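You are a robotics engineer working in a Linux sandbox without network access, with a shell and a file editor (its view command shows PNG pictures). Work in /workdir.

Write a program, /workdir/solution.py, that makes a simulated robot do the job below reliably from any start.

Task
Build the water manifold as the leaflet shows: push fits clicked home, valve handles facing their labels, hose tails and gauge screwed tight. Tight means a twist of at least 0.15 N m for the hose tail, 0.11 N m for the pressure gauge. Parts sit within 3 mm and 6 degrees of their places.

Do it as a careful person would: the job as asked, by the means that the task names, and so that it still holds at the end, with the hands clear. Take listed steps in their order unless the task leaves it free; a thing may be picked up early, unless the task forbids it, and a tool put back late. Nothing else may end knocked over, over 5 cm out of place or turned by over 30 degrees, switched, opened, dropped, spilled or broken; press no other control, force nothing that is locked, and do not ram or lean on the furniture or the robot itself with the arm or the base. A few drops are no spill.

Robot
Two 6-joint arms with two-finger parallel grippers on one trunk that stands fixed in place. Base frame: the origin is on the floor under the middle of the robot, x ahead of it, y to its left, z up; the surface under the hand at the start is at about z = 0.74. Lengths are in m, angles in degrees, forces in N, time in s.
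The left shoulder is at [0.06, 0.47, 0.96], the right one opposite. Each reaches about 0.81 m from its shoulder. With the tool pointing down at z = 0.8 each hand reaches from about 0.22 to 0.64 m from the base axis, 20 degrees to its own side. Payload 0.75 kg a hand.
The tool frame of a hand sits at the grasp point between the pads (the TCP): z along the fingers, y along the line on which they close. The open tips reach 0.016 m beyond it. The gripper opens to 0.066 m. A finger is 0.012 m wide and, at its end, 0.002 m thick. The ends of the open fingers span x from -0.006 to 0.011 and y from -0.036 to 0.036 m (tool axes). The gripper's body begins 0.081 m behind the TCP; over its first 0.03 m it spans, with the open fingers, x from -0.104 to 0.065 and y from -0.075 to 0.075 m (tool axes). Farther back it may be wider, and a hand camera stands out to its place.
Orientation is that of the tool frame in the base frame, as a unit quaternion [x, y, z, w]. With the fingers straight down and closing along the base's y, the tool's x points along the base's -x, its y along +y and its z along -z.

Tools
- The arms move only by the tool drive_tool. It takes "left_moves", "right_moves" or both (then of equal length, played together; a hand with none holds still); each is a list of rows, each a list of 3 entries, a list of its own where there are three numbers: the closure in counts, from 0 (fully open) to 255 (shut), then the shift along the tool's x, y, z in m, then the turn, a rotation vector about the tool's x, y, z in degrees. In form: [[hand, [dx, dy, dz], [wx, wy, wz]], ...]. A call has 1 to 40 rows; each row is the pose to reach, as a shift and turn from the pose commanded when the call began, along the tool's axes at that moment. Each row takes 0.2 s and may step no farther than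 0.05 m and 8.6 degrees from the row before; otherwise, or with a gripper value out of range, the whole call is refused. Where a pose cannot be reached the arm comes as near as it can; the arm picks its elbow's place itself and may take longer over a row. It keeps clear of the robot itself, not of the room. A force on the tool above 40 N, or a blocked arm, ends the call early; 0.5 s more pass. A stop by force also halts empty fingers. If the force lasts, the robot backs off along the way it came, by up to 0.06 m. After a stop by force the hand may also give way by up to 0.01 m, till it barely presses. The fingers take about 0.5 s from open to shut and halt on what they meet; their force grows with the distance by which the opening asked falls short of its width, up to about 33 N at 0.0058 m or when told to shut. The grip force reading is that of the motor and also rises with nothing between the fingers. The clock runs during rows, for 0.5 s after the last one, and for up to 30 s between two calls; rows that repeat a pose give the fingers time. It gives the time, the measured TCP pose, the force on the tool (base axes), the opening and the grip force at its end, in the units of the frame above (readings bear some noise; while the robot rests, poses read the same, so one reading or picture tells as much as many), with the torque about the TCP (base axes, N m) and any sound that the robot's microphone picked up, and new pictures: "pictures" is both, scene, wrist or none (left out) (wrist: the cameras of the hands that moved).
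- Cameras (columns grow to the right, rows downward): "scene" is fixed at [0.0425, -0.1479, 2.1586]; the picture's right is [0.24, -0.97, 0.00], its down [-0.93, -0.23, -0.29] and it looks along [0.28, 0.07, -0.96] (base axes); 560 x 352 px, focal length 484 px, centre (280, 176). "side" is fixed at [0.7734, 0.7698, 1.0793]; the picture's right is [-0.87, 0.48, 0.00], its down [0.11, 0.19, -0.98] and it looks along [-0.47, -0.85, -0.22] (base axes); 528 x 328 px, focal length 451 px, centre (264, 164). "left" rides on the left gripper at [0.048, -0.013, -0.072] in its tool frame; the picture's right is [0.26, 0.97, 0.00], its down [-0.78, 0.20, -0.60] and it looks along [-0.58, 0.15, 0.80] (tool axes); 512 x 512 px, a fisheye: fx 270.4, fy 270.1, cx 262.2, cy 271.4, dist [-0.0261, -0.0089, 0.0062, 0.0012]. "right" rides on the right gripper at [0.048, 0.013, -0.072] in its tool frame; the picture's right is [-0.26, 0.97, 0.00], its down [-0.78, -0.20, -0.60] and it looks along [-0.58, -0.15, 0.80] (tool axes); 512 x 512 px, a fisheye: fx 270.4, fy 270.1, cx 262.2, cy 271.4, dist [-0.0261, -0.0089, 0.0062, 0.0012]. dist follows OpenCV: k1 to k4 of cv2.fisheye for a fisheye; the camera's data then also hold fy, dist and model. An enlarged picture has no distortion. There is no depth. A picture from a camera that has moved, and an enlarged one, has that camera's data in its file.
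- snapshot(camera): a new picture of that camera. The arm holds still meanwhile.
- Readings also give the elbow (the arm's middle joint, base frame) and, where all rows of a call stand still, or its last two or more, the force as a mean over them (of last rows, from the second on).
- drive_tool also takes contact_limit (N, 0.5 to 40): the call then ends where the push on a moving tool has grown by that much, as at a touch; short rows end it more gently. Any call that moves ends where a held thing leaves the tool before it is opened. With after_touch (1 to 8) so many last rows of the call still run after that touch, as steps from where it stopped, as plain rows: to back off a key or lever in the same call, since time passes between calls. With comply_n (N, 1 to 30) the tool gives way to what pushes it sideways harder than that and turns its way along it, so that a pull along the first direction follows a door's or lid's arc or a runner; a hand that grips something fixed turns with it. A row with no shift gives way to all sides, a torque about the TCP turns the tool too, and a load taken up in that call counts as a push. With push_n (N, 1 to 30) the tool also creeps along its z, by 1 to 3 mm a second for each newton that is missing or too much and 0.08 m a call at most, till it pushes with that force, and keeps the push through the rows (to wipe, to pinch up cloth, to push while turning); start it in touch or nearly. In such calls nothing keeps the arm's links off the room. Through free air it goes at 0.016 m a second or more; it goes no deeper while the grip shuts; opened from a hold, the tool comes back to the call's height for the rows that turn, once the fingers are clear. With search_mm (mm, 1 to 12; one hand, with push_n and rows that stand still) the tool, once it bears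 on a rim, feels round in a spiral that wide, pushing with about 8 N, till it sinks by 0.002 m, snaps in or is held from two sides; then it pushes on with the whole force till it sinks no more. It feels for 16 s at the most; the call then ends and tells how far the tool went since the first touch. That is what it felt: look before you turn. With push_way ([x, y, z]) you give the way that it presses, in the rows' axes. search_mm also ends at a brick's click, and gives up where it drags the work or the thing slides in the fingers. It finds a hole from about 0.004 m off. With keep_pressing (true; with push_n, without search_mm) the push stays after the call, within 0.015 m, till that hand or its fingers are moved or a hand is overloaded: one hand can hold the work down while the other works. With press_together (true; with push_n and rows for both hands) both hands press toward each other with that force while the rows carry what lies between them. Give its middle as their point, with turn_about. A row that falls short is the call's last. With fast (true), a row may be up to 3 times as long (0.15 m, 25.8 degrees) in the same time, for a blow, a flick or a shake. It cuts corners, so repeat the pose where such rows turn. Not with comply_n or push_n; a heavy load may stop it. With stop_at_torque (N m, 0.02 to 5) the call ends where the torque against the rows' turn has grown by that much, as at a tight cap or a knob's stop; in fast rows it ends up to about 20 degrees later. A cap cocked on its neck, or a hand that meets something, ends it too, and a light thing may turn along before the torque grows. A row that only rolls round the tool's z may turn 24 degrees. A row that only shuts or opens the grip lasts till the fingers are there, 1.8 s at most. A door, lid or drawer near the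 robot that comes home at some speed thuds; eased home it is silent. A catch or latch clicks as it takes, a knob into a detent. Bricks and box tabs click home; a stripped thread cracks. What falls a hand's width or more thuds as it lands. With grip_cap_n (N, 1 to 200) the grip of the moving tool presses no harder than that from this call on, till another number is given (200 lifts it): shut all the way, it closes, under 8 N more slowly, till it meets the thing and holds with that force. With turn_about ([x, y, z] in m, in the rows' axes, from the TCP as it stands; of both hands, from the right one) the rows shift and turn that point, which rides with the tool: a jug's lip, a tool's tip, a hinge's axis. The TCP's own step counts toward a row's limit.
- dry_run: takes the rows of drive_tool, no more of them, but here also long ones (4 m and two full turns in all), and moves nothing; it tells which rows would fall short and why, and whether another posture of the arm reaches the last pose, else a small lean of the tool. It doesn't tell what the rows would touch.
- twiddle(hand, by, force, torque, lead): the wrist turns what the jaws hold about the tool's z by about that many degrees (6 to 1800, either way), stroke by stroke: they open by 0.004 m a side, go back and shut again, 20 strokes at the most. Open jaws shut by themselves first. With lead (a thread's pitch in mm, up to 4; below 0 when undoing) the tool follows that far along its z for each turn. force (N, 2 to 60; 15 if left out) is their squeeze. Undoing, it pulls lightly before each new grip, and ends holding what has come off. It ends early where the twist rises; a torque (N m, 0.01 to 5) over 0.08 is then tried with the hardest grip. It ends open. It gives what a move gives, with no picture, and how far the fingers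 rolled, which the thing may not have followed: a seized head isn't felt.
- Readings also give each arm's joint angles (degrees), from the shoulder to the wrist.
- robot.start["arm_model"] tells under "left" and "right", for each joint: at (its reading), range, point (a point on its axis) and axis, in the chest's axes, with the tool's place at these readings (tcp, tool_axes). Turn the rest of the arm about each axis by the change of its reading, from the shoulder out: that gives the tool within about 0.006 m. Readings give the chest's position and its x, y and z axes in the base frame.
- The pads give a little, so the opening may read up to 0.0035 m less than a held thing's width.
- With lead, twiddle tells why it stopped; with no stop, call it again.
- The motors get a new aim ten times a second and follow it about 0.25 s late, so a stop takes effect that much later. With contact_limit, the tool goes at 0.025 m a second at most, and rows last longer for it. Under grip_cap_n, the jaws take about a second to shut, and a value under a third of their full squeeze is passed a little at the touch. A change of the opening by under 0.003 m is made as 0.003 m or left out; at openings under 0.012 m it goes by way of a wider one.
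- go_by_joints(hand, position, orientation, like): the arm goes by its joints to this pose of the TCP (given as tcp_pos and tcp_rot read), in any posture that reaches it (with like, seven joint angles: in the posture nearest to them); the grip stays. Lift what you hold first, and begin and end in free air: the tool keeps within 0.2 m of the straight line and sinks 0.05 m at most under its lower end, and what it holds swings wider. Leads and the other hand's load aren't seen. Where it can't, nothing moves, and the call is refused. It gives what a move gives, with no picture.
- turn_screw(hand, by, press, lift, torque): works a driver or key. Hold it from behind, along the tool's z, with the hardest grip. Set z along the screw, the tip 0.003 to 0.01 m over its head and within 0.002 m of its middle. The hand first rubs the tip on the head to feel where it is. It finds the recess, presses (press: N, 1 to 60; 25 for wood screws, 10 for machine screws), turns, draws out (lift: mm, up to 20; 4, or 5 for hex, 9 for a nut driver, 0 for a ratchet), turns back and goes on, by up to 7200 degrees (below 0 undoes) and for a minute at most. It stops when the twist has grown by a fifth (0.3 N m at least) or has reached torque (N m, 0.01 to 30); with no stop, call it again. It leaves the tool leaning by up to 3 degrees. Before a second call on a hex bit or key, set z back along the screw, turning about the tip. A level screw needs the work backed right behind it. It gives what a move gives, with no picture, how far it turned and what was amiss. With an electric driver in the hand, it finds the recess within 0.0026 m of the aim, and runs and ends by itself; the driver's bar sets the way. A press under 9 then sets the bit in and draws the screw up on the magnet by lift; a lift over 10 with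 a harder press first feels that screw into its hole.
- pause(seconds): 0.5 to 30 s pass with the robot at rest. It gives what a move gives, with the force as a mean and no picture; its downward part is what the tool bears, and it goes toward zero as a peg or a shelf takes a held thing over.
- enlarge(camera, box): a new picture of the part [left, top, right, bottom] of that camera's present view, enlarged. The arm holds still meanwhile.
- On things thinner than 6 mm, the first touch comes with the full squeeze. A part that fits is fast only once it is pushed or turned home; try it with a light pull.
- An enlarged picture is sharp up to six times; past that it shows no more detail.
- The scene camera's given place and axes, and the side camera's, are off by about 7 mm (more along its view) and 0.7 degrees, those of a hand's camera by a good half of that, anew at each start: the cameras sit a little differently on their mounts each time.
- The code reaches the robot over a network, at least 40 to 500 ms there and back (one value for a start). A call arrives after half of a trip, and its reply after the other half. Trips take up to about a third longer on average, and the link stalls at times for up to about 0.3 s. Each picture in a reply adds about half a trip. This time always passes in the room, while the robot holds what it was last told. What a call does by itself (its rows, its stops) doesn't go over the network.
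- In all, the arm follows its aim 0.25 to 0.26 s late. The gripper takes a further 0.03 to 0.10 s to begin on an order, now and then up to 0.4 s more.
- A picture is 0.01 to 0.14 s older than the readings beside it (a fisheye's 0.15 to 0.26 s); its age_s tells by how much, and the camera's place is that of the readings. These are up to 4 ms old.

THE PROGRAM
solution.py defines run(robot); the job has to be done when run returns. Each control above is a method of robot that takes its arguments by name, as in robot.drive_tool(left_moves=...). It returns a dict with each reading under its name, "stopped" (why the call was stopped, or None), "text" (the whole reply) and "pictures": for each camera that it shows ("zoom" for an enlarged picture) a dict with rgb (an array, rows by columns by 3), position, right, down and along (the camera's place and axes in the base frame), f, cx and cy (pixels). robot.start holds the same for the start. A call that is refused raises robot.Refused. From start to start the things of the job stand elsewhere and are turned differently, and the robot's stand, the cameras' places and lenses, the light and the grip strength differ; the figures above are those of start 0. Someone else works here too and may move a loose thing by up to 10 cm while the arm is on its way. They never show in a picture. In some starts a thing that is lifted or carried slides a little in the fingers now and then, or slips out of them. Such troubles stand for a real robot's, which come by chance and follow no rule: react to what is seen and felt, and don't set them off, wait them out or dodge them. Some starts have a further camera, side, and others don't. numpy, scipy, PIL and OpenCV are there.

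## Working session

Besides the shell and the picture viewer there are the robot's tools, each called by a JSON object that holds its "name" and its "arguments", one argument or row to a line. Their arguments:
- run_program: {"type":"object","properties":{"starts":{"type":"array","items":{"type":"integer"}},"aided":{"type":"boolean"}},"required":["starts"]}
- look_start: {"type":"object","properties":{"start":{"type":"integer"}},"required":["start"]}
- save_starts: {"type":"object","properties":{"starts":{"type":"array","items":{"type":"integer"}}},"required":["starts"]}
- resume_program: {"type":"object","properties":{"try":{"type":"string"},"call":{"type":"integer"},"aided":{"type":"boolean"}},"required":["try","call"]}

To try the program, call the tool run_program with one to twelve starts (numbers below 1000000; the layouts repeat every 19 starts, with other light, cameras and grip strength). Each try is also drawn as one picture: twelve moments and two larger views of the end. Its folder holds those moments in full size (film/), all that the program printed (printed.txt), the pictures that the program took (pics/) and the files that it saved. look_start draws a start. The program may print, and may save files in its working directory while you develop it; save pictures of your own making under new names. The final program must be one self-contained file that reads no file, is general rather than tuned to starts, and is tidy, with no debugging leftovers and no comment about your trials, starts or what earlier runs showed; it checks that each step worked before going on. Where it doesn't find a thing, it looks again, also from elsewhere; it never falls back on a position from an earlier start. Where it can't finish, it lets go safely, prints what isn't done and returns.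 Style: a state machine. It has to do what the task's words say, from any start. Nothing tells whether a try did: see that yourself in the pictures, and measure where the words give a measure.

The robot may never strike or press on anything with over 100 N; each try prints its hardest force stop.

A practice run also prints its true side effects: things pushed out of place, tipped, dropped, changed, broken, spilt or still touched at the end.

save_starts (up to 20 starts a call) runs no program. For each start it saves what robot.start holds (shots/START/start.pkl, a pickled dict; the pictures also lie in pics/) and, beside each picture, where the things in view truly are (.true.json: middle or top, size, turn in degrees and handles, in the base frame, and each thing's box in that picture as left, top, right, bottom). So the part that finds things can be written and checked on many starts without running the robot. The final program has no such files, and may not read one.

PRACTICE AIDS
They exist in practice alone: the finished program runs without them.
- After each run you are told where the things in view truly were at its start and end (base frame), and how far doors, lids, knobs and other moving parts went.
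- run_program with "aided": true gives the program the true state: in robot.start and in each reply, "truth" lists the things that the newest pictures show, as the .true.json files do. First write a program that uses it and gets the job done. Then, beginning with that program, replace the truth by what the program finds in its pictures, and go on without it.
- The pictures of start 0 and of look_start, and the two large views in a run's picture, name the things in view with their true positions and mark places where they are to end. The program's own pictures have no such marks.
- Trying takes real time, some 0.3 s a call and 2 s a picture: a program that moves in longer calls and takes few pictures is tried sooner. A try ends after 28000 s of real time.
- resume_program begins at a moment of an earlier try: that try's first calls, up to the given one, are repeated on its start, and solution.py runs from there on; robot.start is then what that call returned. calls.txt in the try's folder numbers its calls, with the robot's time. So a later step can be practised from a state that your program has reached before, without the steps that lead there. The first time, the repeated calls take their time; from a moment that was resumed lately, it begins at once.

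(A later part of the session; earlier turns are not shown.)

```bash
cd /workdir && cat src/00* src/10* src/30*
```

```text
"""Builds the water manifold of the leaflet.

The steps, in the leaflet's order: three risers and the gauge adaptor are pushed into the
manifold, the valves onto the risers, the strainer washers are laid into the valves, the hose
tails and the gauge are screwed tight.

Everything is placed in the board's frame: its origin lies on the table under the middle of the
manifold, x points away from the labels and z up. Shapes of the board and the parts are fitted
to the pictures; the same fits calibrate each arm as it works. Lengths are in metres and angles
in degrees, unless said otherwise. Poses are 4 x 4 matrices.
"""
import collections
import itertools
import re

import cv2
import numpy as np
from scipy.sparse.csgraph import dijkstra
from scipy.spatial import ConvexHull
from scipy.spatial.transform import Rotation

MM = 1e-3
rad, deg, norm = np.radians, np.degrees, np.linalg.norm


# ---------------------------------------------------------------------------------- geometry
def unit(v):
    v = np.asarray(v, float)
    return v / norm(v, axis=-1, keepdims=True)


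def shift(x=0.0, y=0.0, z=0.0):
    T = np.tile(np.eye(4), np.broadcast(x, y, z).shape + (1, 1))
    T[..., 0, 3], T[..., 1, 3], T[..., 2, 3] = x, y, z
    return T


def turn(axis, angle):
    T = np.tile(np.eye(4), np.shape(angle) + (1, 1))
    i, j = (axis + 1) % 3, (axis + 2) % 3
    T[..., i, i] = T[..., j, j] = np.cos(rad(angle))
    T[..., j, i] = np.sin(rad(angle))
    T[..., i, j] = -T[..., j, i]
    return T


def rx(angle):
    return turn(0, angle)


def ry(angle):
    return turn(1, angle)


def rz(angle):
    return turn(2, angle)


def pose(rotation, position):
    T = shift(*position)
    T[:3, :3] = rotation
    return T


def inv(T):
    back = T.copy()
    back[..., :3, :3] = np.swapaxes(T[..., :3, :3], -1, -2)
    back[..., :3, 3] = -np.einsum('...ij,...j->...i', back[..., :3, :3], T[..., :3, 3])
    return back


def apply(T, points):
    return np.asarray(points) @ T[:3, :3].T + T[:3, 3]


def twist(d):
    """The pose of a shift and a rotation vector (in radians)."""
    return pose(Rotation.from_rotvec(d[3:]).as_matrix(), d[:3])


def untwist(T):
    return np.r_[T[:3, 3], Rotation.from_matrix(T[:3, :3]).as_rotvec()]


def adjoint(T):
    """Takes a small motion in the frame T to the same motion in T's parent frame."""
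    R = T[:3, :3]
    return np.block([[R, np.cross(T[:3, 3], R.T).T], [np.zeros((3, 3)), R]])


def spread(mm, degrees, frame=None):
    """A covariance of small motions, given along the axes of a frame and about its origin."""
    A = np.eye(6) if frame is None else adjoint(frame)
    return A @ np.diag(np.r_[np.ones(3) * mm * MM, np.ones(3) * rad(degrees)] ** 2) @ A.T


def angle_between(a, b):
    return deg(np.arccos(np.clip(np.sum(unit(a) * unit(b), axis=-1), -1, 1)))


def wrap(angle):
    return (angle + 180) % 360 - 180


def heading(v):
    return deg(np.arctan2(v[..., 1], v[..., 0]))


def tool_turn(azimuth, lean, roll=0):
    """Fingers that lean from straight down toward the azimuth; at roll 0 the camera is underneath."""
    return rz(azimuth) @ ry(180 - np.asarray(lean)) @ rz(roll)


# ------------------------------------------------------------------------------------ shapes
COLOURS = dict(     # red, green, blue, and how far the hue and the brightness vary
    unknown=(120, 120, 120, 0.01, 0.01), finger=(14, 14, 14, 0.01, 0.01),
    table=(175, 177, 157, 0.022, 0.05), board=(138, 106, 68, 0.04, 0.07), wood=(188, 148, 94, 0.05, 0.08),
    cleat=(140, 88, 52, 0.08, 0.1), hole=(70, 53, 34, 0.07, 0.12), pvc=(90, 46, 26, 0.17, 0.15),
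    bore=(26, 16, 12, 0.15, 0.15), red=(165, 35, 32, 0.3, 0.15), blue=(46, 90, 155, 0.22, 0.16),
    yellow=(209, 175, 50, 0.2, 0.13), white=(230, 229, 224, 0.05, 0.07), grey=(140, 139, 131, 0.03, 0.1),
    shade=(48, 48, 44, 0.06, 0.2), black=(22, 20, 17, 0.11, 0.16), brass=(130, 96, 32, 0.15, 0.15),
    steel=(155, 152, 140, 0.06, 0.14), paper=(186, 178, 160, 0.025, 0.06), mesh=(205, 205, 198, 0.05, 0.16))
MAT = {name: i for i, name in enumerate(COLOURS)}


class Revolved:
    """A solid of revolution about its own z. The profile runs from the bottom over the
    outside to the top: (z, r, material of the stretch that ends here), in mm."""

    def __init__(self, profile, frame=shift()):
        self.profile, self.frame, self.back = profile, frame, np.linalg.inv(frame)
        self.z, self.r = (np.array([p[k] for p in profile], float) * MM for k in (0, 1))
        self.mat = np.array([MAT[p[2]] for p in profile[1:]])
        self.centre = apply(frame, [0, 0, (self.z.min() + self.z.max()) / 2])
        self.size = np.hypot(np.ptp(self.z) / 2, self.r.max())
        dz, dr = np.diff(self.z), np.diff(self.r)
        self.flat = np.abs(dz) < 1e-7
        self.slope = dr / np.where(self.flat, 1, dz)
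        self.normal = unit(np.stack([dz, -dr], 1))

    def moved(self, T):
        return Revolved(self.profile, T @ self.frame)

    def hit(self, eye, rays):
        o, d = apply(self.back, eye), rays @ self.back[:3, :3].T
        k, z0, z1, r0, r1 = self.slope, self.z[:-1], self.z[1:], self.r[:-1], self.r[1:]
        dz = d[:, 2:] + 1e-12
        ro = r0 + k * (o[2] - z0)
        a = (d[:, :1] ** 2 + d[:, 1:2] ** 2) - (k * dz) ** 2 + 1e-14
        b = (d[:, :2] @ o[:2])[:, None] - ro * k * dz
        disc = b * b - a * (o[0] ** 2 + o[1] ** 2 - ro * ro)
        root = np.sqrt(np.maximum(disc, 0))
        best = np.full(a.shape, np.inf)
        for t in ((-b - root) / a, (-b + root) / a):
            z = o[2] + t * dz
            ok = (disc > 0) & (t > 0) & ((z - z0) * (z - z1) <= 0) & ~self.flat
            best = np.where(ok & (t < best), t, best)
        t = (z0 - o[2]) / dz
        r = np.hypot(o[0] + t * d[:, :1], o[1] + t * d[:, 1:2])
        best = np.where(self.flat & (t > 0) & ((r - r0) * (r - r1) <= 0), t, best)
        i = best.argmin(1)
        t = best[np.arange(len(d)), i]
        out = unit(o[:2] + np.where(np.isfinite(t), t, 0)[:, None] * d[:, :2] + 1e-12)
        normal = np.concatenate([out * self.normal[i, :1], self.normal[i, 1:]], 1)
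        return t, self.mat[i], normal @ self.back[:3, :3]

    def outline(self, eye, step):
        o = apply(self.back, eye)
        points, tangents = [], []
        for z, r in zip(self.z, self.r):
            if r > 0:
                n = max(10, int(2 * np.pi * r / step))
                a = np.arange(n) * (2 * np.pi / n)
                points.append(np.stack([r * np.cos(a), r * np.sin(a), 0 * a + z], 1))
                tangents.append(np.stack([-np.sin(a), np.cos(a), 0 * a], 1))
        for i in np.flatnonzero(~self.flat & (self.normal[:, 0] > 0)):
            c = (self.r[i] + self.slope[i] * (o[2] - self.z[i])) / (np.hypot(o[0], o[1]) + 1e-9)
            r, z = self.r[i:i + 2], self.z[i:i + 2]
            for a in np.arctan2(o[1], o[0]) + np.arccos(c) * np.array([1, -1]) if abs(c) < 1 else ():
                add_line(points, tangents, *np.stack([r * np.cos(a), r * np.sin(a), z], 1), step)
        return apply(self.frame, np.vstack(points)), np.vstack(tangents) @ self.frame[:3, :3].T


class Convex:
    """The convex hull of some corners (in mm)."""

    def __init__(self, corners, material):
        self.corners = np.array(corners, float) * MM
        self.mat = MAT[material]
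        self.centre = (self.corners.min(0) + self.corners.max(0)) / 2
        self.size = norm(self.corners - self.centre, axis=1).max()
        hull = ConvexHull(self.corners)
        self.planes = np.unique(hull.equations.round(7), axis=0)
        self.edges = [np.intersect1d(hull.simplices[i], hull.simplices[j])
                      for i, near in enumerate(hull.neighbors) for j in near
                      if i < j and hull.equations[i, :3] @ hull.equations[j, :3] < 0.999]

    def hit(self, eye, rays):
        rate = rays @ self.planes[:, :3].T + 1e-13
        t = -(self.planes[:, :3] @ eye + self.planes[:, 3]) / rate
        entry = np.where(rate < 0, t, -np.inf)
        near, far = entry.max(1), np.where(rate > 0, t, np.inf).min(1)
        return (np.where((near <= far) & (near > 0), near, np.inf), np.full(len(rays), self.mat),
                self.planes[entry.argmax(1), :3])

    def outline(self, eye, step):
        points, tangents = [], []
        for edge in self.edges:
            add_line(points, tangents, *self.corners[edge], step)
        return np.vstack(points), np.vstack(tangents)


def add_line(points, tangents, a, b, step):
    length = np.sqrt((b - a) @ (b - a))
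    n = int(length / step + 0.6)
    points.append(a + (b - a) * ((np.arange(n) + 0.5) / max(n, 1))[:, None])
    tangents.append(np.repeat((b - a)[None] / length, n, 0))


def cuboid(x, y, z, material):
    return Convex(list(itertools.product(x, y, z)), material)


def cast(bodies, rays):
    """The first hit of rays from the origin on bodies [(solids, pose)]: depth, material, normal."""
    depth, mat, normal = np.full(len(rays), np.inf), np.zeros(len(rays), int), np.zeros((len(rays), 3))
    for solids, T in bodies:
        eye, local = -T[:3, 3] @ T[:3, :3], rays @ T[:3, :3]
        for solid in solids:
            to = solid.centre - eye
            along = local @ to
            i = np.flatnonzero((to @ to - along ** 2 < solid.size ** 2) & (along > -solid.size))
            if len(i):
                t, m, n = solid.hit(eye, local[i])
                first = t < depth[i]
                i = i[first]
                depth[i], mat[i], normal[i] = t[first], m[first], n[first] @ T[:3, :3].T
    return depth, mat, normal


class Block:
    """A box, or a cylinder along its z, that the hands keep clear of."""

    def __init__(self, frame, half, is_round=False):
        self.frame, self.back, self.half, self.is_round = frame, inv(frame), np.array(half), is_round

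    def moved(self, T):
        return Block(T @ self.frame, self.half, self.is_round)

    def distance(self, points):
        x, y, z = self.back[:3, :3] @ points.T + self.back[:3, 3:]
        z = np.abs(z) - self.half[2]
        if self.is_round:
            x = np.sqrt(x * x + y * y) - self.half[0]
            y = np.minimum(x, 0)
            inside = np.maximum(x, z)
        else:
            x, y = np.abs(x) - self.half[0], np.abs(y) - self.half[1]
            inside = np.maximum(np.maximum(x, y), z)
        x, y, z = np.maximum(x, 0), np.maximum(y, 0), np.maximum(z, 0)
        return np.sqrt(x * x + y * y + z * z) + np.minimum(inside, 0)


def box(x, y, z):
    ranges = np.array([x, y, z]) * MM
    return Block(shift(*ranges.mean(1)), np.abs(np.diff(ranges)[:, 0]) / 2)


def drum(z0, z1, r):
    return Block(shift(z=(z0 + z1) / 2 * MM), np.array([r, r, (z1 - z0) / 2]) * MM, True)


# ------------------------------------------------------------------- the board and the parts
TABLE_EDGE, BOARD_TOP, STRIP_TOP, PLATE_TOP, PIPE_AXIS, SOCKET_TOP = -225, 12, 24, 26, 47.5, 80     # mm
SOCKET_X, SOCKET_Y = 12, (127.5, 42.5, -42.5, -127.5)
STRIPS = ((15, 250, 95, ((-70, 13.5), (0, 13.5), (70, 13.5))),      # x, y, half length, holes
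          (15, -250, 95, ((-70, 8.5), (0, 8.5), (70, 8.5))),
          (-15, -320, 65, ((-40, 13.5), (40, 7))))
PIPE_FRAME = shift(SOCKET_X * MM, 0, PIPE_AXIS * MM) @ rx(-90)


def sleeve(z0, z1, r, material, frame, edge=0):
    corners = ((z0, 0), (z0, r - edge), (z0 + edge, r), (z1 - edge, r), (z1, r - edge), (z1, 0))
    return Revolved([c + (material,) for c in dict.fromkeys(corners)], frame)


def socket_solid(y):
    profile = [(-24, 16.65, 'pvc'), (-1.2, 16.65, 'pvc'), (0, 15.5, 'pvc'), (0, 13.8, 'pvc'), (-1.1, 12.7, 'pvc'),
               (-18, 12.7, 'bore'), (-18, 0, 'bore')]
    return Revolved(profile, shift(SOCKET_X * MM, y * MM, SOCKET_TOP * MM))


def board_solids():
    solids = [cuboid((-55, 55), (-190, 190), (BOARD_TOP, PLATE_TOP), 'wood'),
              cuboid((-185, 145), (-400, 400), (0, BOARD_TOP), 'board'),
              Revolved([(-167.5, 15.2, 'pvc'), (166, 15.2, 'pvc')], PIPE_FRAME),
              sleeve(166, 186, 18.6, 'blue', PIPE_FRAME, 1.5), sleeve(-185.5, -167.5, 18.6, 'pvc', PIPE_FRAME, 1.5),
              sleeve(78, 92, 16.4, 'steel', PIPE_FRAME), sleeve(-92, -78, 16.4, 'steel', PIPE_FRAME)]
    for y, label in zip(SOCKET_Y, ('red', 'blue', 'yellow', 'white')):
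        solids += [cuboid((-48, -28), (y - 35, y + 35), (PLATE_TOP, PLATE_TOP + 0.2), label),
                   sleeve(y - 28.2, y + 28.2, 16.7, 'pvc', PIPE_FRAME), socket_solid(y)]
    for x, y, half, holes in STRIPS:
        solids.append(cuboid((x - half, x + half), (y - 20, y + 20), (BOARD_TOP, STRIP_TOP), 'wood'))
        solids += [Revolved([(STRIP_TOP + 0.05, r, 'hole'), (STRIP_TOP + 0.05, 0, 'hole')],
                            shift((x + along) * MM, y * MM)) for along, r in holes]
    return solids


BOARD = board_solids()
TABLE = [cuboid((TABLE_EDGE, 580), (-620, 615), (-30, 0), 'table')]
CLEATS = [((x * x0, x * x1), (y * y0, y * y1), (0, 22)) for x in (-1, 1) for y in (-1, 1)
          for x0, x1, y0, y1 in ((55, 66, 160, 201), (25, 55, 190, 201))]
TRIM = [cuboid(*cleat, 'cleat') for cleat in CLEATS]
TRIM += [cuboid((-20, 44), (y - 7, y + 7), (PLATE_TOP, PLATE_TOP + 1), 'white') for y in (-85, 85)]
LEAFLET = (0, 2), (-212, 212), (0, 302)     # about the middle of its foot, before it leans back
LEAFLET_LEAN = 30
SUPPORTS = [box((TABLE_EDGE, 580), (-620, 615), (-60, 0)), box((-185, 145), (-400, 400), (-60, BOARD_TOP)),
            box((-55, 55), (-190, 190), (0, PLATE_TOP))]
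SUPPORTS += [box((x - half, x + half), (y - 20, y + 20), (0, STRIP_TOP)) for x, y, half, _ in STRIPS]
SUPPORTS += [box((x * 25, x * 67), (y * 160, y * 202), (0, 21)) for x in (-1, 1) for y in (-1, 1)]
FIXTURES = SUPPORTS + [drum(-186, 186, 18).moved(PIPE_FRAME), box((-600, 900), (640, 900), (-60, 900))]
FIXTURES += [drum(PIPE_AXIS, SOCKET_TOP, 16.6).moved(shift(SOCKET_X * MM, y * MM)) for y in SOCKET_Y]


DIRECTIONS = np.array([rz(137.5 * k)[:3, :3] @ (np.sqrt(1 - z * z), 0, z)
                       for k, z in enumerate(np.linspace(-1, 1, 150))])      # spread evenly over a sphere


def ground(xy, margin):
    """The height of what parts may rest on, with its raised areas grown by the margin."""
    height = np.max([(np.abs(xy - b.frame[:2, 3]) < b.half[:2] + margin).all(-1) * (b.frame[2, 3] + b.half[2])
                     for b in SUPPORTS], 0)
    for x, y, _, holes in STRIPS:
        for along, r in holes:
            height[norm(xy - np.array([x + along, y]) * MM, axis=-1) < r * MM - margin] = BOARD_TOP * MM
    return height


class Kind:
    """A kind of part. Its frame has z along its axis, pointing up once it is fitted, and its origin
    at its lower end. Sizes are given in mm.

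    hull: (z0, z1, r) of the drums that contain it. stations: (z, r, cost) of the places to grip it.
    lying: (tilt, roll) of the ways it rests on its side. seat: how deep it goes into or over the
    part below it. squeeze: the force to hold it with.
    """

    def __init__(self, name, family, solids, hull, stations, lying, seat, squeeze=200, handle=(), backs=(0, 4, 8, 11)):
        self.name, self.family, self.solids, self.squeeze = name, family, solids, squeeze
        self.length, self.seat = hull[-1][1] * MM, seat * MM
        self.radius = max(r for _, _, r in hull) * MM
        self.stations, self.backs = np.array(stations) * [MM, MM, 1], np.array(backs) * MM
        self.blocks = [drum(*d) for d in hull] + [box(*b) for b in handle]
        self.is_round = not handle
        self.middle = np.array([0, 0, self.length / 2])
        self.size = np.hypot(self.length / 2, self.radius) + 0.005 * bool(handle)
        ring = rad(np.arange(0, 360, 15))
        rims = [(r * np.cos(a), r * np.sin(a), z) for z0, z1, r in hull
                for z in np.linspace(z0, z1, 2 + int((z1 - z0) / 8)) for a in ring]
        self.corners = np.array(rims + [c for b in handle for c in itertools.product(*b)]) * MM
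        self.upright = self.resting(shift())
        self.lying = [self.resting(ry(tilt) @ rz(roll)) for tilt, roll in lying]
        self.rests = [self.upright, self.resting(ry(180))] + self.lying
        self.rests += [self.resting(ry(90) @ rz(roll)) for roll in (-75, -38, 0, 38, 75) if handle]
        self.count = 3 if family in ('washer', 'tail') else 1
        self.templates = {}

    def resting(self, T):
        """The part, turned by T, on the plane z = 0 with its middle over the origin."""
        x, y, _ = apply(T, self.middle)
        return shift(-x, -y, -apply(T, self.corners)[:, 2].min()) @ T

    def reversed(self, T):
        return T @ shift(z=self.length) @ ry(180)

    def rarity(self, T):
        """A small count against the ways in which a part seldom rests."""
        propped = not self.is_round and T[2, 0] < -0.1
        return 0.1 * (propped or T[2, 2] < (0.9 if self.family in ('washer', 'gauge') else -0.9))

    def template(self, T):
        """The points of the surface that show in a camera that sees the part at T: places, materials, weights."""
        k = (DIRECTIONS @ (inv(T)[:3, 3] - self.middle)).argmax()
        if k not in self.templates:
            far, step = 1.0, self.size / 13
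            u, v = np.mgrid[-13:14, -13:14].reshape(2, -1) * step
            way = DIRECTIONS[k]
            eye = shift(*self.middle) @ rz(heading(way)) @ ry(180 + deg(np.arccos(way[2]))) @ shift(z=-far)
            rays = unit(np.c_[u, v, 0 * u + far])
            depth, mat, _ = cast([(self.solids, inv(eye))], rays)
            i = np.flatnonzero(mat)
            telling = np.isin(mat[i], [MAT[m] for m in ('red', 'blue', 'yellow')]) & (self.family != 'adaptor')
            self.templates[k] = apply(eye, rays[i] * depth[i, None]), mat[i], (1 + telling) * (step / MM) ** 2
        return self.templates[k]


def riser_kind(colour, n):
    profile = [(15, 0, 'bore'), (15, 10.1, 'bore'), (0, 10.1, 'bore'), (0, 11.45, 'pvc'), (0.9, 12.35, 'pvc'),
               (n - 33.2, 12.35, 'pvc'), (n - 20.9, 12.35, colour), (n - 0.9, 12.35, 'pvc'), (n, 11.45, 'pvc'),
               (n, 10.1, 'pvc'), (n - 15, 10.1, 'bore'), (n - 15, 0, 'bore')]
    stations = [(z, 12.5, abs(z - 0.5 * n - 8) / 60) for z in np.arange(n - 11, 10, -11)]
    return Kind(colour + ' riser', 'riser', [Revolved(profile)], [(0, n, 12.5)], stations, [(90, 0)], 18)


def valve_kind(colour):
    profile = [(18, 0, 'bore'), (18, 12.7, 'bore'), (1.1, 12.7, 'bore'), (0, 13.8, 'pvc'), (0, 15.5, 'pvc'),
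               (1.2, 16.65, 'pvc'), (18.3, 16.65, 'pvc'), (22.1, 19.45, 'pvc'), (44.2, 19.45, 'pvc'), (50.9, 12.9, 'pvc'),
               (62.3, 12.9, 'pvc'), (63.1, 12.1, 'pvc'), (63.1, 9, 'pvc'), (48, 9, 'bore'), (48, 0, 'bore')]
    handle = (-35.6, -27.9), (-4.8, 4.8), (12.8, 55.2)
    solids = [Revolved(profile), cuboid(*handle, colour),
              Revolved([(17, 7.8, colour), (27.9, 7.8, colour)], shift(z=34 * MM) @ ry(-90))]
    return Kind(colour + ' valve', 'valve', solids, [(0, 20, 16.7), (20, 45.5, 19.5), (45.5, 49, 16.5), (49, 63, 13)],
                [(33, 19.5, 0), (58, 12.9, 0.8), (61, 12.9, 1.4), (9, 16.7, 0.8), (4, 16.7, 1.3)], [(90, 116), (90, -116)], 18,
                handle=[handle, ((-28, -18), (-7.5, 7.5), (26.5, 41.5))])


RISERS = [riser_kind('red', 55), riser_kind('blue', 72), riser_kind('yellow', 90)]
VALVES = [valve_kind(colour) for colour in ('red', 'blue', 'yellow')]
ADAPTOR = Kind('gauge adaptor', 'adaptor', [Revolved(
    [(0, 0, 'blue'), (0, 11.5, 'blue'), (1, 12.45, 'blue'), (18.5, 12.45, 'blue'), (18.5, 16.65, 'blue'),
     (43.5, 16.65, 'blue'), (44.3, 15.9, 'blue'), (44.3, 10.4, 'blue'), (44.3, 6.25, 'brass'), (32, 6.25, 'black'),
     (32, 0, 'black')])],
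    [(0, 18.5, 12.5), (18.5, 44.3, 16.7)], [(33, 16.7, 0), (27, 16.7, 0.1), (9, 12.5, 1)], [(90, 0)], 18)
WASHER = Kind('strainer washer', 'washer', [Revolved(
    [(0, 0, 'steel'), (0, 5, 'steel'), (2.5, 6.85, 'steel'), (11.2, 6.85, 'steel'), (11.2, 12, 'black'),
     (17.8, 12, 'black'), (17.8, 6.85, 'black'), (11.3, 6.85, 'black'), (11.3, 0, 'mesh')])],
    [(0, 11, 6.9), (11, 17.8, 12)], [(14.5, 12, 0)], [(67, 0)], 11.2, squeeze=3, backs=(9, 11, 12.5))
WEDGED = shift(z=14.5 * MM) @ ry(30) @ shift(*-WASHER.middle)      # a washer caught askew over its seat
TAIL = Kind('hose tail', 'tail', [Revolved(
    [(15.2, 0, 'shade'), (15.2, 13.45, 'shade'), (0, 13.45, 'shade'), (0, 16.8, 'grey'), (1.2, 18.2, 'grey'),
     (17.8, 18.2, 'grey'), (19.1, 17.2, 'grey'), (19.1, 6.4, 'grey'), (26.3, 6.4, 'grey'), (26.3, 7.6, 'grey'),
     (33.2, 6.25, 'grey'), (33.2, 7.6, 'grey'), (40.2, 6.25, 'grey'), (40.2, 7.6, 'grey'), (46.9, 6.25, 'grey'),
     (46.9, 4.8, 'grey'), (35, 4.8, 'shade'), (35, 0, 'shade')])],
    [(0, 19, 18.2), (19, 44, 7.6), (44, 47, 6.3)], [(10, 18, 0), (33, 7.5, 0.8)], [(111, 0)], 15.2)
GAUGE = Kind('pressure gauge', 'gauge', [Revolved(
    [(0, 0, 'brass'), (0, 5, 'brass'), (1, 6, 'brass'), (9.6, 6, 'brass'), (9.6, 8.7, 'brass'), (16, 8.7, 'brass'),
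     (16, 19.5, 'black'), (17.5, 21, 'black'), (34.5, 21, 'black'), (36.3, 19.2, 'black'), (36.3, 0, 'white')])],
    [(0, 9.6, 6), (9.6, 16, 9.5), (16, 36.3, 21)], [(27, 21, 0)], [(90, 0), (47, 0)], 8)
KINDS = RISERS + [ADAPTOR] + VALVES + [WASHER, TAIL, GAUGE]


# ---------------------------------------------------------------------------------- the hand
WIDEST = 0.066
FINGER = ((15, (-1.1, 9), 0, 1), (-35, (-18.6, 19), 4.7, 18.2),      # z, x range, inner face, thickness
          (-50, (-24, 29), 6.1, 24), (-81, (-24, 29), 6.1, 24))


def finger_solids(opening, sections=FINGER, grow=1.0):
    y = opening / MM / 2
    return [Convex([(x + np.sign(x - 4) * grow, side * (y + face), z + grow) for z, xs, inner, thick in sections
                    for x in xs for face in (inner - grow, inner + thick + grow)], 'finger') for side in (-1, 1)]


def hand_spheres():
    """Groups of spheres (x, y, z, r, jaw) that cover the hand; those with a jaw ride with that finger."""
    def row(a, b, n):
        return list(np.linspace(a, b, n))
    groups = []
    for s in (-1, 1):
        groups.append([p for x0, x1 in ((-5, -5), (2.5, 3), (10, 11)) for p in
                       row((x0, s, 15, 1, s), (x1, 5 * s, -4, 4.5, s), 5)])
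        groups.append([p for x0, x1 in ((-6, -16), (3, 2), (11, 21)) for p in
                       row((x0, 7.5 * s, -11, 7, s), (x1, 17 * s, -45, 13, s), 4)]
                      + [(x, 18 * s, -66, 16, s) for x in (-11, 13)])
        groups.append([(x, s * y, -94, 21, 0) for x in (-15, 12) for y in (12, 37, 62)])
    groups.append([(54, y, -76, 15, 0) for y in (-13, 13)] + [(36, 0, -84, 14, 0)])
    groups.append([(x, y, z, 21, 0) for x, z in ((-100, -111), (-75, -122)) for y in (-11, 11)]
                  + [(-45, 0, -128, 22, 0)])
    groups.append([(-5, 0, -122, 32, 0), (0, 0, -160, 46, 0), (0, 0, -200, 46, 0)])
    return [np.array(group, float) * [MM, MM, MM, MM, 1] for group in groups]


def finger_faces():
    """Groups of points on the inner faces of the fingers, which come nearest to what they grip."""
    (z0, xs0, inner0, _), (z1, xs1, inner1, _) = FINGER[:2]
    rows = np.linspace((z0, inner0, *xs0), (z1, inner1, *xs1), 12)
    return [np.array([(x * MM, s * inner * MM, z * MM, 0, s) for z, inner, *xs in rows for x in np.linspace(*xs, 4)])
            for s in (-1, 1)]


HAND, FACES = hand_spheres(), finger_faces()


def tidy(kind, T):
    """The same pose, with a round part turned about its axis so that its y is level."""
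    if not kind.is_round:
        return T
    tilt = angle_between(T[:3, 2], [0, 0, 1])
    return shift(*T[:3, 3]) @ rz(heading(T[:3, 2])) @ ry(tilt) @ rz(-heading(T[:3, 2]) * (tilt < 20))


def at_rest(kind, T, margin):
    """The pose in which a part that is let down as at T comes to rest, with its middle over the same point."""
    x, y, _ = apply(T, kind.middle)
    turned = pose(T[:3, :3], (0, 0, 0))
    tilts = np.array([rx(a) @ ry(b) for a in (0, -2, 2) for b in (0, -2, 2)])
    for _ in range(14):
        trials = (tilts @ turned)[:, :3, :3]
        points = np.einsum('nij,kj->nki', trials, kind.corners - kind.middle)
        heights = (ground(points[..., :2] + [x, y], margin) - points[..., 2]).max(1)
        k = (heights + 0.12 * MM * norm(tilts[:, :2, 2], axis=1) / rad(2)).argmin()
        turned = tilts[k] @ turned
        if k == 0:
            break
    return shift(x, y, heights[k]) @ turned @ shift(*-kind.middle)


def upright_to(T, place):
    """The place, turned about its axis to be as near to T as it can."""
    turned = (inv(place) @ T)[:2, :2]
    return place @ rz(deg(np.arctan2(turned[1, 0] - turned[0, 1], turned[0, 0] + turned[1, 1])))
```

```bash
cd /workdir && cat src/20* src/60*
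```

```text
# ---------------------------------------------------------------- fitting shapes to pictures
def features(rgb):
    """Red and blue against green, and brightness: logarithms, so that light cancels in a contrast."""
    log = np.log(np.asarray(rgb, np.float32) + 12)
    r, g, b = log[..., 0], log[..., 1], log[..., 2]
    return np.stack([r - g, b - g, 0.1 * (r + g + b)], -1)


LOOKS = features([colour[:3] for colour in COLOURS.values()])


def lookup(image, uv):
    flat = (uv.reshape(-1, 2) - 0.5).astype(np.float32)
    rows = np.resize(flat, (len(flat) // 1024 + 1, 1024, 2))
    values = cv2.remap(image, rows, None, cv2.INTER_LINEAR, borderMode=cv2.BORDER_REPLICATE)
    return values.reshape(rows.shape[0] * 1024, -1)[:len(flat)].reshape(uv.shape[:-1] + (-1,))


class View:
    """A picture with its camera's optics."""

    def __init__(self, picture):
        self.rgb = picture['rgb']
        self.size = np.array(self.rgb.shape[1::-1])
        self.f = picture['f']
        self.focal = np.array([self.f, picture.get('fy', self.f)])
        self.centre = np.array([picture['cx'], picture['cy']])
        self.fisheye = np.array(picture['dist']) if picture.get('model') == 'fisheye' else None
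        u, _, v = np.linalg.svd(np.array([picture[k] for k in ('right', 'down', 'along')], float).T)
        self.stated = pose(u @ v, picture['position'])
        self.blurred = {}

    def bend(self, angle):
        k, a = self.fisheye, np.minimum(angle, 1.3) ** 2
        return 1 + a * (k[0] + a * (k[1] + a * (k[2] + a * k[3])))

    def project(self, points):
        if self.fisheye is None:
            return self.centre + self.focal * points[..., :2] / np.maximum(points[..., 2:], 1e-4)
        r = np.maximum(np.hypot(points[..., :1], points[..., 1:2]), 1e-12)
        angle = np.arctan2(r, points[..., 2:])
        return self.centre + self.focal * points[..., :2] * (angle * self.bend(angle) / r)

    def rays(self, uv):
        xy = (uv - self.centre) / self.focal
        if self.fisheye is None:
            return unit(np.concatenate([xy, np.ones_like(xy[..., :1])], -1))
        angle = r = np.maximum(np.hypot(xy[..., :1], xy[..., 1:]), 1e-12)
        for _ in range(4):
            angle = r / self.bend(angle)
        return np.concatenate([xy / r * np.sin(angle), np.cos(angle)], -1)

    def smooth(self, sigma):
        """The colours and the features of the picture, blurred."""
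        if sigma not in self.blurred:
            if sigma > 1.2:
                rgb, look = self.smooth(1.2)
                self.blurred[sigma] = rgb, cv2.GaussianBlur(look, (0, 0), sigma)
            else:
                rgb = cv2.GaussianBlur(self.rgb.astype(np.float32), (0, 0), sigma)
                self.blurred[sigma] = rgb, features(rgb)
        return self.blurred[sigma]

    def shows(self, uv, margin=4):
        u, v = uv[..., 0], uv[..., 1]
        ok = (u > margin) & (v > margin) & (u < self.size[0] - margin) & (v < self.size[1] - margin)
        if self.fisheye is not None:
            ok &= np.hypot(u - self.centre[0], v - self.centre[1]) < 1.06 * self.f - margin
        return ok


class Edges:
    """The edges of a body that a view should show, with the contrast expected across each."""

    def __init__(self, view, solids, T, others, pitch=5.0, most=1000):
        eye = inv(T)[:3, 3]
        lines = [s.outline(eye, pitch * max(norm(s.centre - eye) - 0.4 * s.size, 0.08) / view.f)
                 for s in solids]
        points, tangent = (np.vstack(column) for column in zip(*lines))
        seen = apply(T, points)
        uv, far = view.project(seen), norm(seen, axis=1)
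        bodies = [(solids, T)] + list(others)
        i = np.flatnonzero(view.shows(uv) & (seen[:, 2] > 0.01))
        i = i[np.linspace(0, len(i) - 1, min(len(i), 4 * most)).astype(int)]
        i = i[cast(bodies, seen[i] / far[i, None])[0] > far[i] - 0.6 * MM]
        i = i[np.linspace(0, len(i) - 1, min(len(i), 2 * most)).astype(int)]
        along = view.project(apply(T, points[i] + 1e-4 * tangent[i])) - uv[i]
        across = unit(along[:, ::-1] * [1, -1] + 1e-12)
        beside = cast(bodies, view.rays(np.vstack([uv[i] + 1.5 * across, uv[i] - 1.5 * across])))
        (da, db), (ma, mb), (na, nb) = (np.split(column, 2) for column in beside)
        da, db = np.minimum(da, 9), np.minimum(db, 9)
        keep = (ma != mb) | (np.abs(da - db) > 0.004 + 0.02 * far[i]) | ((na * nb).sum(1) < 0.75)
        keep &= np.abs(np.minimum(da, db) - far[i]) < 0.005 + 8 * far[i] / view.f
        keep &= norm(along, axis=1) > 0.25e-4 * view.f / far[i]
        if np.all(solids[0].mat == MAT['finger']):
            keep &= (points[i, 2] > -0.03) & (np.minimum(ma, mb) == MAT['unknown'])
            ma, mb = (np.where(m == MAT['unknown'], MAT['white'], m) for m in (ma, mb))
        else:
            keep &= (ma != MAT['finger']) & (mb != MAT['finger'])
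        self.view, self.points, self.across = view, points[i][keep], across[keep]
        contrast = LOOKS[ma[keep]] - LOOKS[mb[keep]]
        self.strength = norm(contrast, axis=1)
        self.signed = (np.minimum(ma, mb)[keep] > 0) & (self.strength > 0.07)
        self.way = unit(contrast + 1e-9)

    def place(self, T):
        """The edges' pixels, and how these move with a small motion of the body."""
        steps = np.vstack([np.zeros(3), 1e-5 * np.eye(3)])
        uv = self.view.project(apply(T, self.points[:, None] + steps))
        moves = np.swapaxes(uv[:, 1:] - uv[:, :1], 1, 2) / 1e-5
        return uv[:, 0], np.concatenate([moves, np.cross(self.points[:, None], moves)], 2)

    def match(self, contrast):
        """How well measured contrasts (edges by trials by features) suit the expected ones, 0 to 1."""
        size = np.sqrt(np.einsum('ijk,ijk->ij', contrast, contrast)) + 1e-6
        part = (contrast @ self.way[:, :, None].astype(np.float32))[..., 0]
        signed = np.maximum(part, 0) * (0.3 + 0.7 * (part / size) ** 2)
        scale = np.clip(0.35 * self.strength, 0.04, 0.3)[:, None].astype(np.float32)
        return np.where(self.signed[:, None], signed / (signed + scale), 0.6 * size / (size + 0.1))

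    def candidates(self, T, reach):
        """Up to three edges of the picture across each model edge: offsets in pixels and their worth."""
        uv = self.view.project(apply(T, self.points))
        s = np.arange(-reach - 2, reach + 2.01, 0.5)
        line = uv[:, None] + s[:, None] * self.across[:, None]
        aside = self.across[:, None, ::-1] * [1.3, -1.3]
        colours, looks = (sum(lookup(image, line + k * aside) for k in (-1, 0, 1)) / 3
                          for image in self.view.smooth(0.8))
        worth = self.match(looks[:, 6:] - looks[:, :-6])[:, 1:-1]
        slope = norm(colours[:, 2:] - colours[:, :-2], axis=2)[:, 2:-2]
        before, here, after = slope[:, :-2], slope[:, 1:-1], slope[:, 2:]
        worth = worth * ((here >= before) & (here > after)) * here / (here + 1.5)
        offset = s[4:-4] + 0.25 * (after - before) / np.maximum(2 * here - before - after, 1e-6)
        best = np.argsort(-worth, axis=1)[:, :3]
        return uv, np.take_along_axis(offset, best, 1), np.take_along_axis(worth, best, 1)


class Fit:
    """A body's pose in the camera's frame, its covariance, and the share of its edges that were found."""

    def __init__(self, T, cov, share, count):
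        self.T, self.cov, self.share, self.count = T, cov, share, count


def search(views, solids, T, cov, others=(), rounds=6, trials=300):
    """Coarse alignment: draws poses from the prior and narrows in on those that suit the pictures."""
    random = np.random.default_rng(1)
    sets = [e for e in (Edges(v, solids, T, others, 8, 130) for v in views) if len(e.points) > 4]
    if not sets:
        return T
    placed = [e.place(T) for e in sets]
    prior = np.linalg.inv(cov)
    mean, wide = np.zeros(6), cov
    for k in range(rounds):
        d = mean + random.standard_normal((trials * (3 if k == 0 else 1), 6)) @ np.linalg.cholesky(wide).T
        d[0] = mean
        score, total = 0, 0
        for e, (uv, J) in zip(sets, placed):
            blur = np.sqrt(((J @ wide) * J).sum() / len(J) / 2)
            sigma = min((1.2, 2.0, 3.0, 4.5), key=lambda s: abs(s - 0.3 * blur))
            look, across = e.view.smooth(sigma)[1], (1.4 * sigma * e.across[:, None]).astype(np.float32)
            at = (uv[:, None] + (J @ d.T).transpose(0, 2, 1)).astype(np.float32)
            contrast = lookup(look, at + across) - lookup(look, at - across)
            score = score + (e.match(contrast) * e.view.shows(at)).sum(0)
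            total += len(uv)
        score = score / total - 0.002 * ((d @ prior) * d).sum(1)
        elite = d[np.argsort(-score)[:trials // 15]]
        mean = elite[:6].mean(0)
        wide = 0.7 * np.cov(elite.T) + 0.15 * wide
    return T @ twist(elite[0])


def refine(views, solids, T, cov, others=(), start=None, reaches=(7, 3), pitch=5.0):
    """Fine alignment on the pictures' edges, with the prior (T, cov)."""
    prior, now = np.linalg.inv(cov), T if start is None else start
    info, found, count = prior, 0, 0
    for reach in reaches:
        sets = [e for e in (Edges(v, solids, now, others, pitch) for v in views) if len(e.points) > 4]
        if not sets:
            break
        seen = [e.candidates(now, reach) for e in sets]
        for sigma in np.geomspace(0.6 * reach, max(0.7, 0.15 * reach), 5):
            info, pull, found, count = prior.copy(), -prior @ untwist(inv(T) @ now), 0, 0
            for e, (origin, offset, worth) in zip(sets, seen):
                uv, J = e.place(now)
                miss = offset - ((uv - origin) * e.across).sum(1)[:, None]
                weight = worth * np.exp(-0.25 * (miss / sigma) ** 2)
                i = np.arange(len(uv)), weight.argmax(1)
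                miss, weight, J = miss[i], weight[i], np.einsum('ni,nik->nk', e.across, J)
                info += J.T @ (J * weight[:, None]) * 0.3
                pull += J.T @ (weight * miss) * 0.3
                votes = np.where(e.signed, 1, 0.4)
                found += np.minimum(weight / np.where(e.signed, 0.3, 0.15), 1) @ votes
                count += votes.sum()
            now = now @ twist(np.linalg.solve(info, pull))
    return Fit(now, np.linalg.inv(info), found / max(count, 1), count)


def align(views, solids, T, cov, others=()):
    return refine(views, solids, T, cov, others, search(views, solids, T, cov, others))


# ------------------------------------------------------------------- the view from overhead
TABLE_HEIGHT = 0.74
WORK_AREA = (-0.24, 0.26), (-0.52, 0.52)
DETAIL = 0.8 * MM       # the size of a pixel on the table, in the stitched picture


def find_board(view):
    """The board's pose in the frame of a fixed camera, or None."""
    fits = []
    for y, x in itertools.product((0, 0.06, -0.06, 0.12, -0.12, 0.18, -0.18), (0.49, 0.43, 0.55)):
        guess = inv(view.stated) @ shift(x, y, TABLE_HEIGHT)
        doubt = spread([25, 25, 6], [0.7, 0.7, 6])
        fits.append(align([view], BOARD, guess, doubt, [(TABLE, guess)]))
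        if fits[-1].share > 0.75:
            break
    best = max(fits, key=lambda fit: fit.share)
    return best.T if best.share > 0.5 else None


def level_board(view, seen):
    """The board's pose in the base frame, from its pose in a fixed camera's frame."""
    T = view.stated @ seen
    return shift(T[0, 3], T[1, 3], TABLE_HEIGHT) @ rz(heading(T[:3, 0]))


def stitched_view(robot, camera, view, seen, area=WORK_AREA):
    """A sharp view of an area of the board, put together from enlarged pictures."""
    scale = np.clip(norm(seen[:3, 3]) / view.f / DETAIL, 1.5, 5)
    grid = np.array(list(itertools.product(*(np.linspace(*r, 30) for r in area), (0.02,))))
    uv = view.project(apply(seen, grid))
    uv = uv[view.shows(uv, 0)]
    if not len(uv):
        return None
    low, high = np.maximum(uv.min(0) - 4, 0).astype(int), np.minimum(uv.max(0) + 5, view.size).astype(int)
    size = tuple(((high - low) * scale).astype(int))
    focal, centre = view.focal * scale, (view.centre - low) * scale
    canvas = np.zeros(size[::-1] + (3,), np.uint8)

    def paste(tile, border):
        k = focal / tile.focal
        move = np.c_[np.diag(k), centre - 0.5 - (tile.centre - 0.5) * k]
        cv2.warpAffine(tile.rgb, move, size, canvas, cv2.INTER_LINEAR, border)

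    paste(view, cv2.BORDER_REPLICATE)
    counts = np.ceil((high - low) * scale / view.size - 0.15).clip(1).astype(int)
    step = (high - low) / counts
    for cell in itertools.product(*map(range, counts)):
        middle = low + step * (np.array(cell) + 0.5)
        if (np.abs(uv - middle) < step / 2).all(1).sum() > 2:
            half = view.size * ((step + 4) / view.size).max() / 2
            corner = np.clip(middle - half, 0, view.size - 2 * half)
            reply = robot.enlarge(camera=camera, box=np.r_[corner, corner + 2 * half].round().astype(int).tolist())
            paste(View(reply['pictures']['zoom']), cv2.BORDER_TRANSPARENT)
    right, down, along, position = view.stated[:3].T
    return View(dict(rgb=canvas, f=focal[0], fy=focal[1], cx=centre[0], cy=centre[1],
                     right=right, down=down, along=along, position=position))


# ------------------------------------------------------------------------- finding loose parts
DRAB = [MAT[m] for m in ('table', 'board', 'wood', 'white', 'grey', 'shade', 'black', 'steel', 'paper', 'mesh')]
MARGINS = (-1.5 * MM, 2 * MM, -4.5 * MM)      # a part close to a step may rest beside it or on its edge


def distinct(kind, poses):
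    """Those of the poses that differ from the ones before them."""
    kept = []
    for T in poses:
        if all(norm(apply(T, kind.corners) - apply(other, kind.corners), axis=1).max() > 3 * MM for other in kept):
            kept.append(T)
    return kept


def rest_doubt(kind, T, mm):
    """How a resting part may differ from its pose: mostly by a shift and a turn on the ground."""
    doubt = spread([mm, mm, 1], [3, 3, 8], inv(T) @ shift(*apply(T, kind.middle)))
    return doubt + spread(0, [0, 0, 6 * (not kind.is_round)])


def likelihood(looks, material):
    """The logarithm of how likely pixels are to show a material: lit, in shadow or in glare."""
    *rgb, hue, brightness = list(COLOURS.values())[material]
    best, seldom = np.float32(1), 1.7 if material in (MAT['table'], MAT['board']) else 1
    for light, glare, rarity in ((1, 0, 0), (0.7, 0, 0.7), (0.45, 0, 1.4), (0.28, 0, 2), (1, 50, 1.4), (1, 100, 2)):
        widths = np.array([hue / (1 + glare / 70) + 0.05 * (1 - light)] * 2 + [brightness], np.float32)
        d = (looks - features(np.minimum(np.multiply(rgb, light) + glare, 255))) / widths
        cost = 0.5 * np.einsum('...k,...k', d, d) + np.float32(np.log(widths.prod()) + rarity * seldom)
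        best = np.maximum(best, -cost)
    return best


class Evidence:
    """For each cell of a view and each material: does it show that rather than the known bodies (-1 to 1)?

    The camera's tint is taken from the board; where little of that shows, an earlier one is used."""

    def __init__(self, view, seen, bodies, tint=None):
        self.view, self.seen, self.bodies = view, seen, bodies
        self.step = max(1, int(2.2 * MM * view.f / abs(inv(seen)[2, 3])))
        rows, columns = np.mgrid[:view.size[1]:self.step, :view.size[0]:self.step]
        uv = np.stack([columns, rows], -1) + 0.5
        self.rays = view.rays(uv)
        depth, behind, _ = cast(bodies, self.rays.reshape(-1, 3))
        behind = behind.reshape(rows.shape)
        looks = view.smooth(0.8)[1][rows, columns]
        self.open = view.shows(uv, 2 * self.step) & (behind != MAT['finger'])
        mapped, plain = self.open & (behind != MAT['unknown']), self.open & (behind == MAT['board'])
        ample = plain.sum() > 0.15 * mapped.sum()
        self.tint = np.median((looks - LOOKS[behind])[plain if ample else mapped], 0) if ample or tint is None else tint
        looks = looks - self.tint
        self.points = apply(inv(seen), self.rays * np.minimum(depth, 9).reshape(rows.shape + (1,)))
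        likely = np.array([likelihood(looks, material) for material in MAT.values()])
        known = np.where(behind == MAT['unknown'], likely[DRAB].max(0), 1)
        for material in np.unique(behind):
            near = cv2.dilate((behind == material).astype(np.uint8), np.ones((3, 3), np.uint8))
            known = np.maximum(known, near * likely[material])
        bright = view.smooth(0.8)[1][..., 2]
        rough = cv2.GaussianBlur(np.hypot(*np.gradient(bright)), (0, 0), self.step)[rows, columns]
        even = cv2.erode((behind == MAT['table']).astype(np.uint8), np.ones((5, 5), np.uint8))
        known += even * np.clip(2 - rough * self.step / 0.011, -4, 2)
        rival = np.maximum(likely.max(0) - likely - 1, 0)
        gain = np.minimum(np.tanh((likely - known) / 2), 1 - np.tanh(rival / 5))
        self.gain = np.where(self.open, gain - 0.15, -0.15).astype(np.float32)

    def cells(self, points, materials):
        """Where the evidence for these materials at these points of the board lies in the flat table."""
        _, height, width = self.gain.shape
        column, row = np.moveaxis(self.view.project(apply(self.seen, points)) / self.step + 0.25, -1, 0).astype(int)
        return (materials * height + row.clip(0, height - 1)) * width + column.clip(0, width - 1)

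    def explain(self, solids, T):
        """Takes what a body hides out of the evidence."""
        hidden = np.isfinite(cast([(solids, self.seen @ T)], self.rays.reshape(-1, 3))[0]).reshape(self.open.shape)
        self.gain[:, hidden] = np.minimum(self.gain[:, hidden], -0.15)
        self.open = self.open & ~hidden
        self.bodies = self.bodies + [(solids, self.seen @ T)]

    def leaflet(self):
        """The leaflet's pose, from where paper gives way to table."""
        (_, side), across = np.array(LEAFLET[1]) * MM, np.linspace(-1, 1, 30)
        face = [(0, y * side, z) for y in 0.97 * across for z in (0.004, 0.01)]
        face += [(0, s * (side - d), z) for s in (-1, 1) for d in (0.005, 0.015) for z in np.linspace(0.01, 0.1, 8)]
        around = [(0, y * side, z) for y in 0.97 * across for z in (-0.006, -0.012)]
        around += [(0, s * (side + d), z) for s in (-1, 1) for d in (0.005, 0.015) for z in np.linspace(0.01, 0.1, 8)]
        signs = np.repeat([1, -1], len(face))
        best = np.array([0.2, 0, 0])
        for reach, n in (((0.08, 0.24, 18), 21), ((0.012, 0.03, 3), 9)):
            trials = best + np.array(list(itertools.product(*(np.linspace(-r, r, n) for r in reach))))
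            poses = shift(trials[:, 0], trials[:, 1]) @ rz(trials[:, 2]) @ ry(LEAFLET_LEAN)
            points = np.einsum('nij,kj->nki', poses[:, :3, :3], face + around) + poses[:, None, :3, 3]
            score = self.gain.flat[self.cells(points, MAT['paper'])] @ signs
            best, T = trials[score.argmax()], poses[score.argmax()]
        return T

    def seeds(self, kind):
        """Points around which the materials of a kind show."""
        pixels = kind.size * self.view.f / abs(inv(self.seen)[2, 3]) / self.step
        blobs, presence = {}, 0
        for rest in kind.rests:
            _, materials, weights = kind.template(self.seen @ rest)
            shares, product = np.bincount(materials, weights) / weights.sum(), 1
            for material in np.flatnonzero(shares > 0.05):
                if material not in blobs:
                    near, around = (cv2.GaussianBlur(self.gain[material].clip(0) ** 2, (0, 0), k * pixels)
                                    for k in (0.4, 1.2))
                    blobs[material] = (near - around).clip(0) + 0.003
                product = product * blobs[material] ** shares[material]
            presence = np.maximum(presence, product * (1 - 5 * kind.rarity(rest)))
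        for (low, high), values in zip(WORK_AREA, np.moveaxis(self.points, -1, 0)):
            presence *= (values > low - 0.05) & (values < high + 0.05)
        seeds = []
        while len(seeds) < 8 + 2 * kind.count and presence.max() > 0.01:
            row, column = np.unravel_index(presence.argmax(), presence.shape)
            seeds.append(self.points[row, column])
            cv2.circle(presence, (int(column), int(row)), int(pixels), 0, -1)
        return seeds

    def level(self, point, height):
        """The point at that height on the line of sight through a point."""
        eye = inv(self.seen)[:3, 3]
        return eye + (point - eye) * (height - eye[2]) / (point[2] - eye[2])

    def score(self, kind, T):
        points, materials, weights = kind.template(self.seen @ T)
        return self.gain.flat[self.cells(apply(T, points), materials)] @ weights

    def cover(self, kind, T):
        return self.score(kind, T) / kind.template(self.seen @ T)[2].sum()

    def handle(self, kind, T):
        """How well a valve's handle shows at that pose (-1 to 1); one behind the body counts neither way."""
        points, materials, weights = kind.template(self.seen @ T)
        i = materials == kind.solids[1].mat
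        return self.gain.flat[self.cells(apply(T, points[i]), materials[i])] @ weights[i] / 900

    def hides(self, kind, T):
        """The share of a part that lies behind the known bodies or outside the picture."""
        points = apply(self.seen @ T, kind.template(self.seen @ T)[0])
        behind = cast(self.bodies, unit(points))[0] < norm(points, axis=1) - 4 * MM
        return np.mean(behind | ~self.view.shows(self.view.project(points)))

    def scan(self, kind, seed):
        """For each way to rest, the best pose of a part near a seed, by falling score."""
        grid = np.mgrid[-6:7, -6:7].reshape(2, -1).T * max(kind.size / 12, 2 * MM)
        offsets, options = np.c_[grid, 0 * grid[:, 0]], []
        for rest in kind.rests:
            middle = self.level(seed, seed[2].clip(0, PLATE_TOP * MM) + apply(rest, kind.middle)[2])
            moves = self.cells(middle + offsets, 0) - self.cells(middle, 0)
            scores = []
            for yaw in AZIMUTHS[:1 if kind.is_round and abs(rest[2, 2]) > 0.99 else None]:
                T = shift(*middle) @ rz(yaw) @ pose(rest[:3, :3], (0, 0, 0)) @ shift(*-kind.middle)
                points, materials, weights = kind.template(self.seen @ T)
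                found = self.gain.take(self.cells(apply(T, points), materials) + moves[:, None], mode='clip') @ weights
                scores.append((found.max(), shift(*offsets[found.argmax()]) @ T))
            options += sorted(scores, key=lambda option: -option[0])[:1]
        return sorted(options, key=lambda option: -option[0])

    def lay(self, kind, T, margin):
        """The pose at rest that looks like T from this camera."""
        middle = apply(T, kind.middle)
        for _ in range(3):
            rest = at_rest(kind, T, margin)
            T = shift(*self.level(middle, apply(rest, kind.middle)[2]) - apply(T, kind.middle)) @ T
        return at_rest(kind, T, margin)

    def judge(self, kind, guesses, mm):
        """Fits guesses, each a list of variants, to the edges; gives the likely poses and the best share of edges."""
        fits = []
        for variants in guesses:
            for k, T in enumerate(distinct(kind, variants)):
                fit = align([self.view], kind.solids, self.seen @ T, rest_doubt(kind, T, mm), self.bodies)
                T = tidy(kind, inv(self.seen) @ fit.T)
                fits.append((fit.share + self.cover(kind, T) - 0.02 * k - kind.rarity(T), T, fit.share))
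        fits.sort(key=lambda fit: -fit[0])
        self.table = [(round(w, 2), round(s, 2)) for w, _, s in fits]  #dev
        return distinct(kind, [T for worth, T, _ in fits if worth > fits[0][0] - 0.25])[:5], fits[0][2]

    def measure(self, kind, options):
        """Judges the best poses of a scan."""
        guesses = [T for score, T in options if score >= options[0][0] - 0.3 * abs(options[0][0])][:3]
        guesses += [kind.reversed(T) for T in guesses if kind.family == 'riser']
        return self.judge(kind, [[self.lay(kind, T, margin) for margin in MARGINS] for T in guesses], 2)

    def parts(self, wanted, mirages=()):
        """Finds loose parts of the wanted kinds (one entry for each part), the most evident first.

        Mirages are parts that a close look has not borne out; what was one twice is passed over."""
        wanted, found = list(wanted), []
        queue = [(np.inf, kind, seed, None) for kind in dict.fromkeys(wanted) for seed in self.seeds(kind)]
        while queue:
            queue.sort(key=lambda entry: entry[0])
            _, kind, seed, measured = queue.pop()
            if kind not in wanted:
                continue
            if measured is None:
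                options = self.scan(kind, seed)
                worth, T = options[0]
                if self.cover(kind, T) < 0.12:
                    continue
                if not queue or worth >= queue[-1][0]:
                    measured = self.measure(kind, options)
            if measured is not None:
                (T, *_), share = measured
                worth, cover = self.score(kind, T) * share ** 2, self.cover(kind, T)
                middle = apply(T, kind.middle)
                refuted = sum(part.kind is kind and norm(part.middle - middle) < 0.015 for part in mirages)
                if cover < 0.12 or share < 0.5 or refuted > 1 or middle[0] < TABLE_EDGE * MM:
                    continue
                if not queue or worth >= queue[-1][0]:
                    log('  found', kind.name, round(worth), round(share, 2), round(cover, 2), (apply(T, kind.middle) * 1000).round())  #dev
                    wanted.remove(kind)
                    found.append(Part(kind, *measured[0]))
                    self.explain(kind.solids, T)
                    continue
            queue.append((worth, kind, seed, measured))
        return found
```

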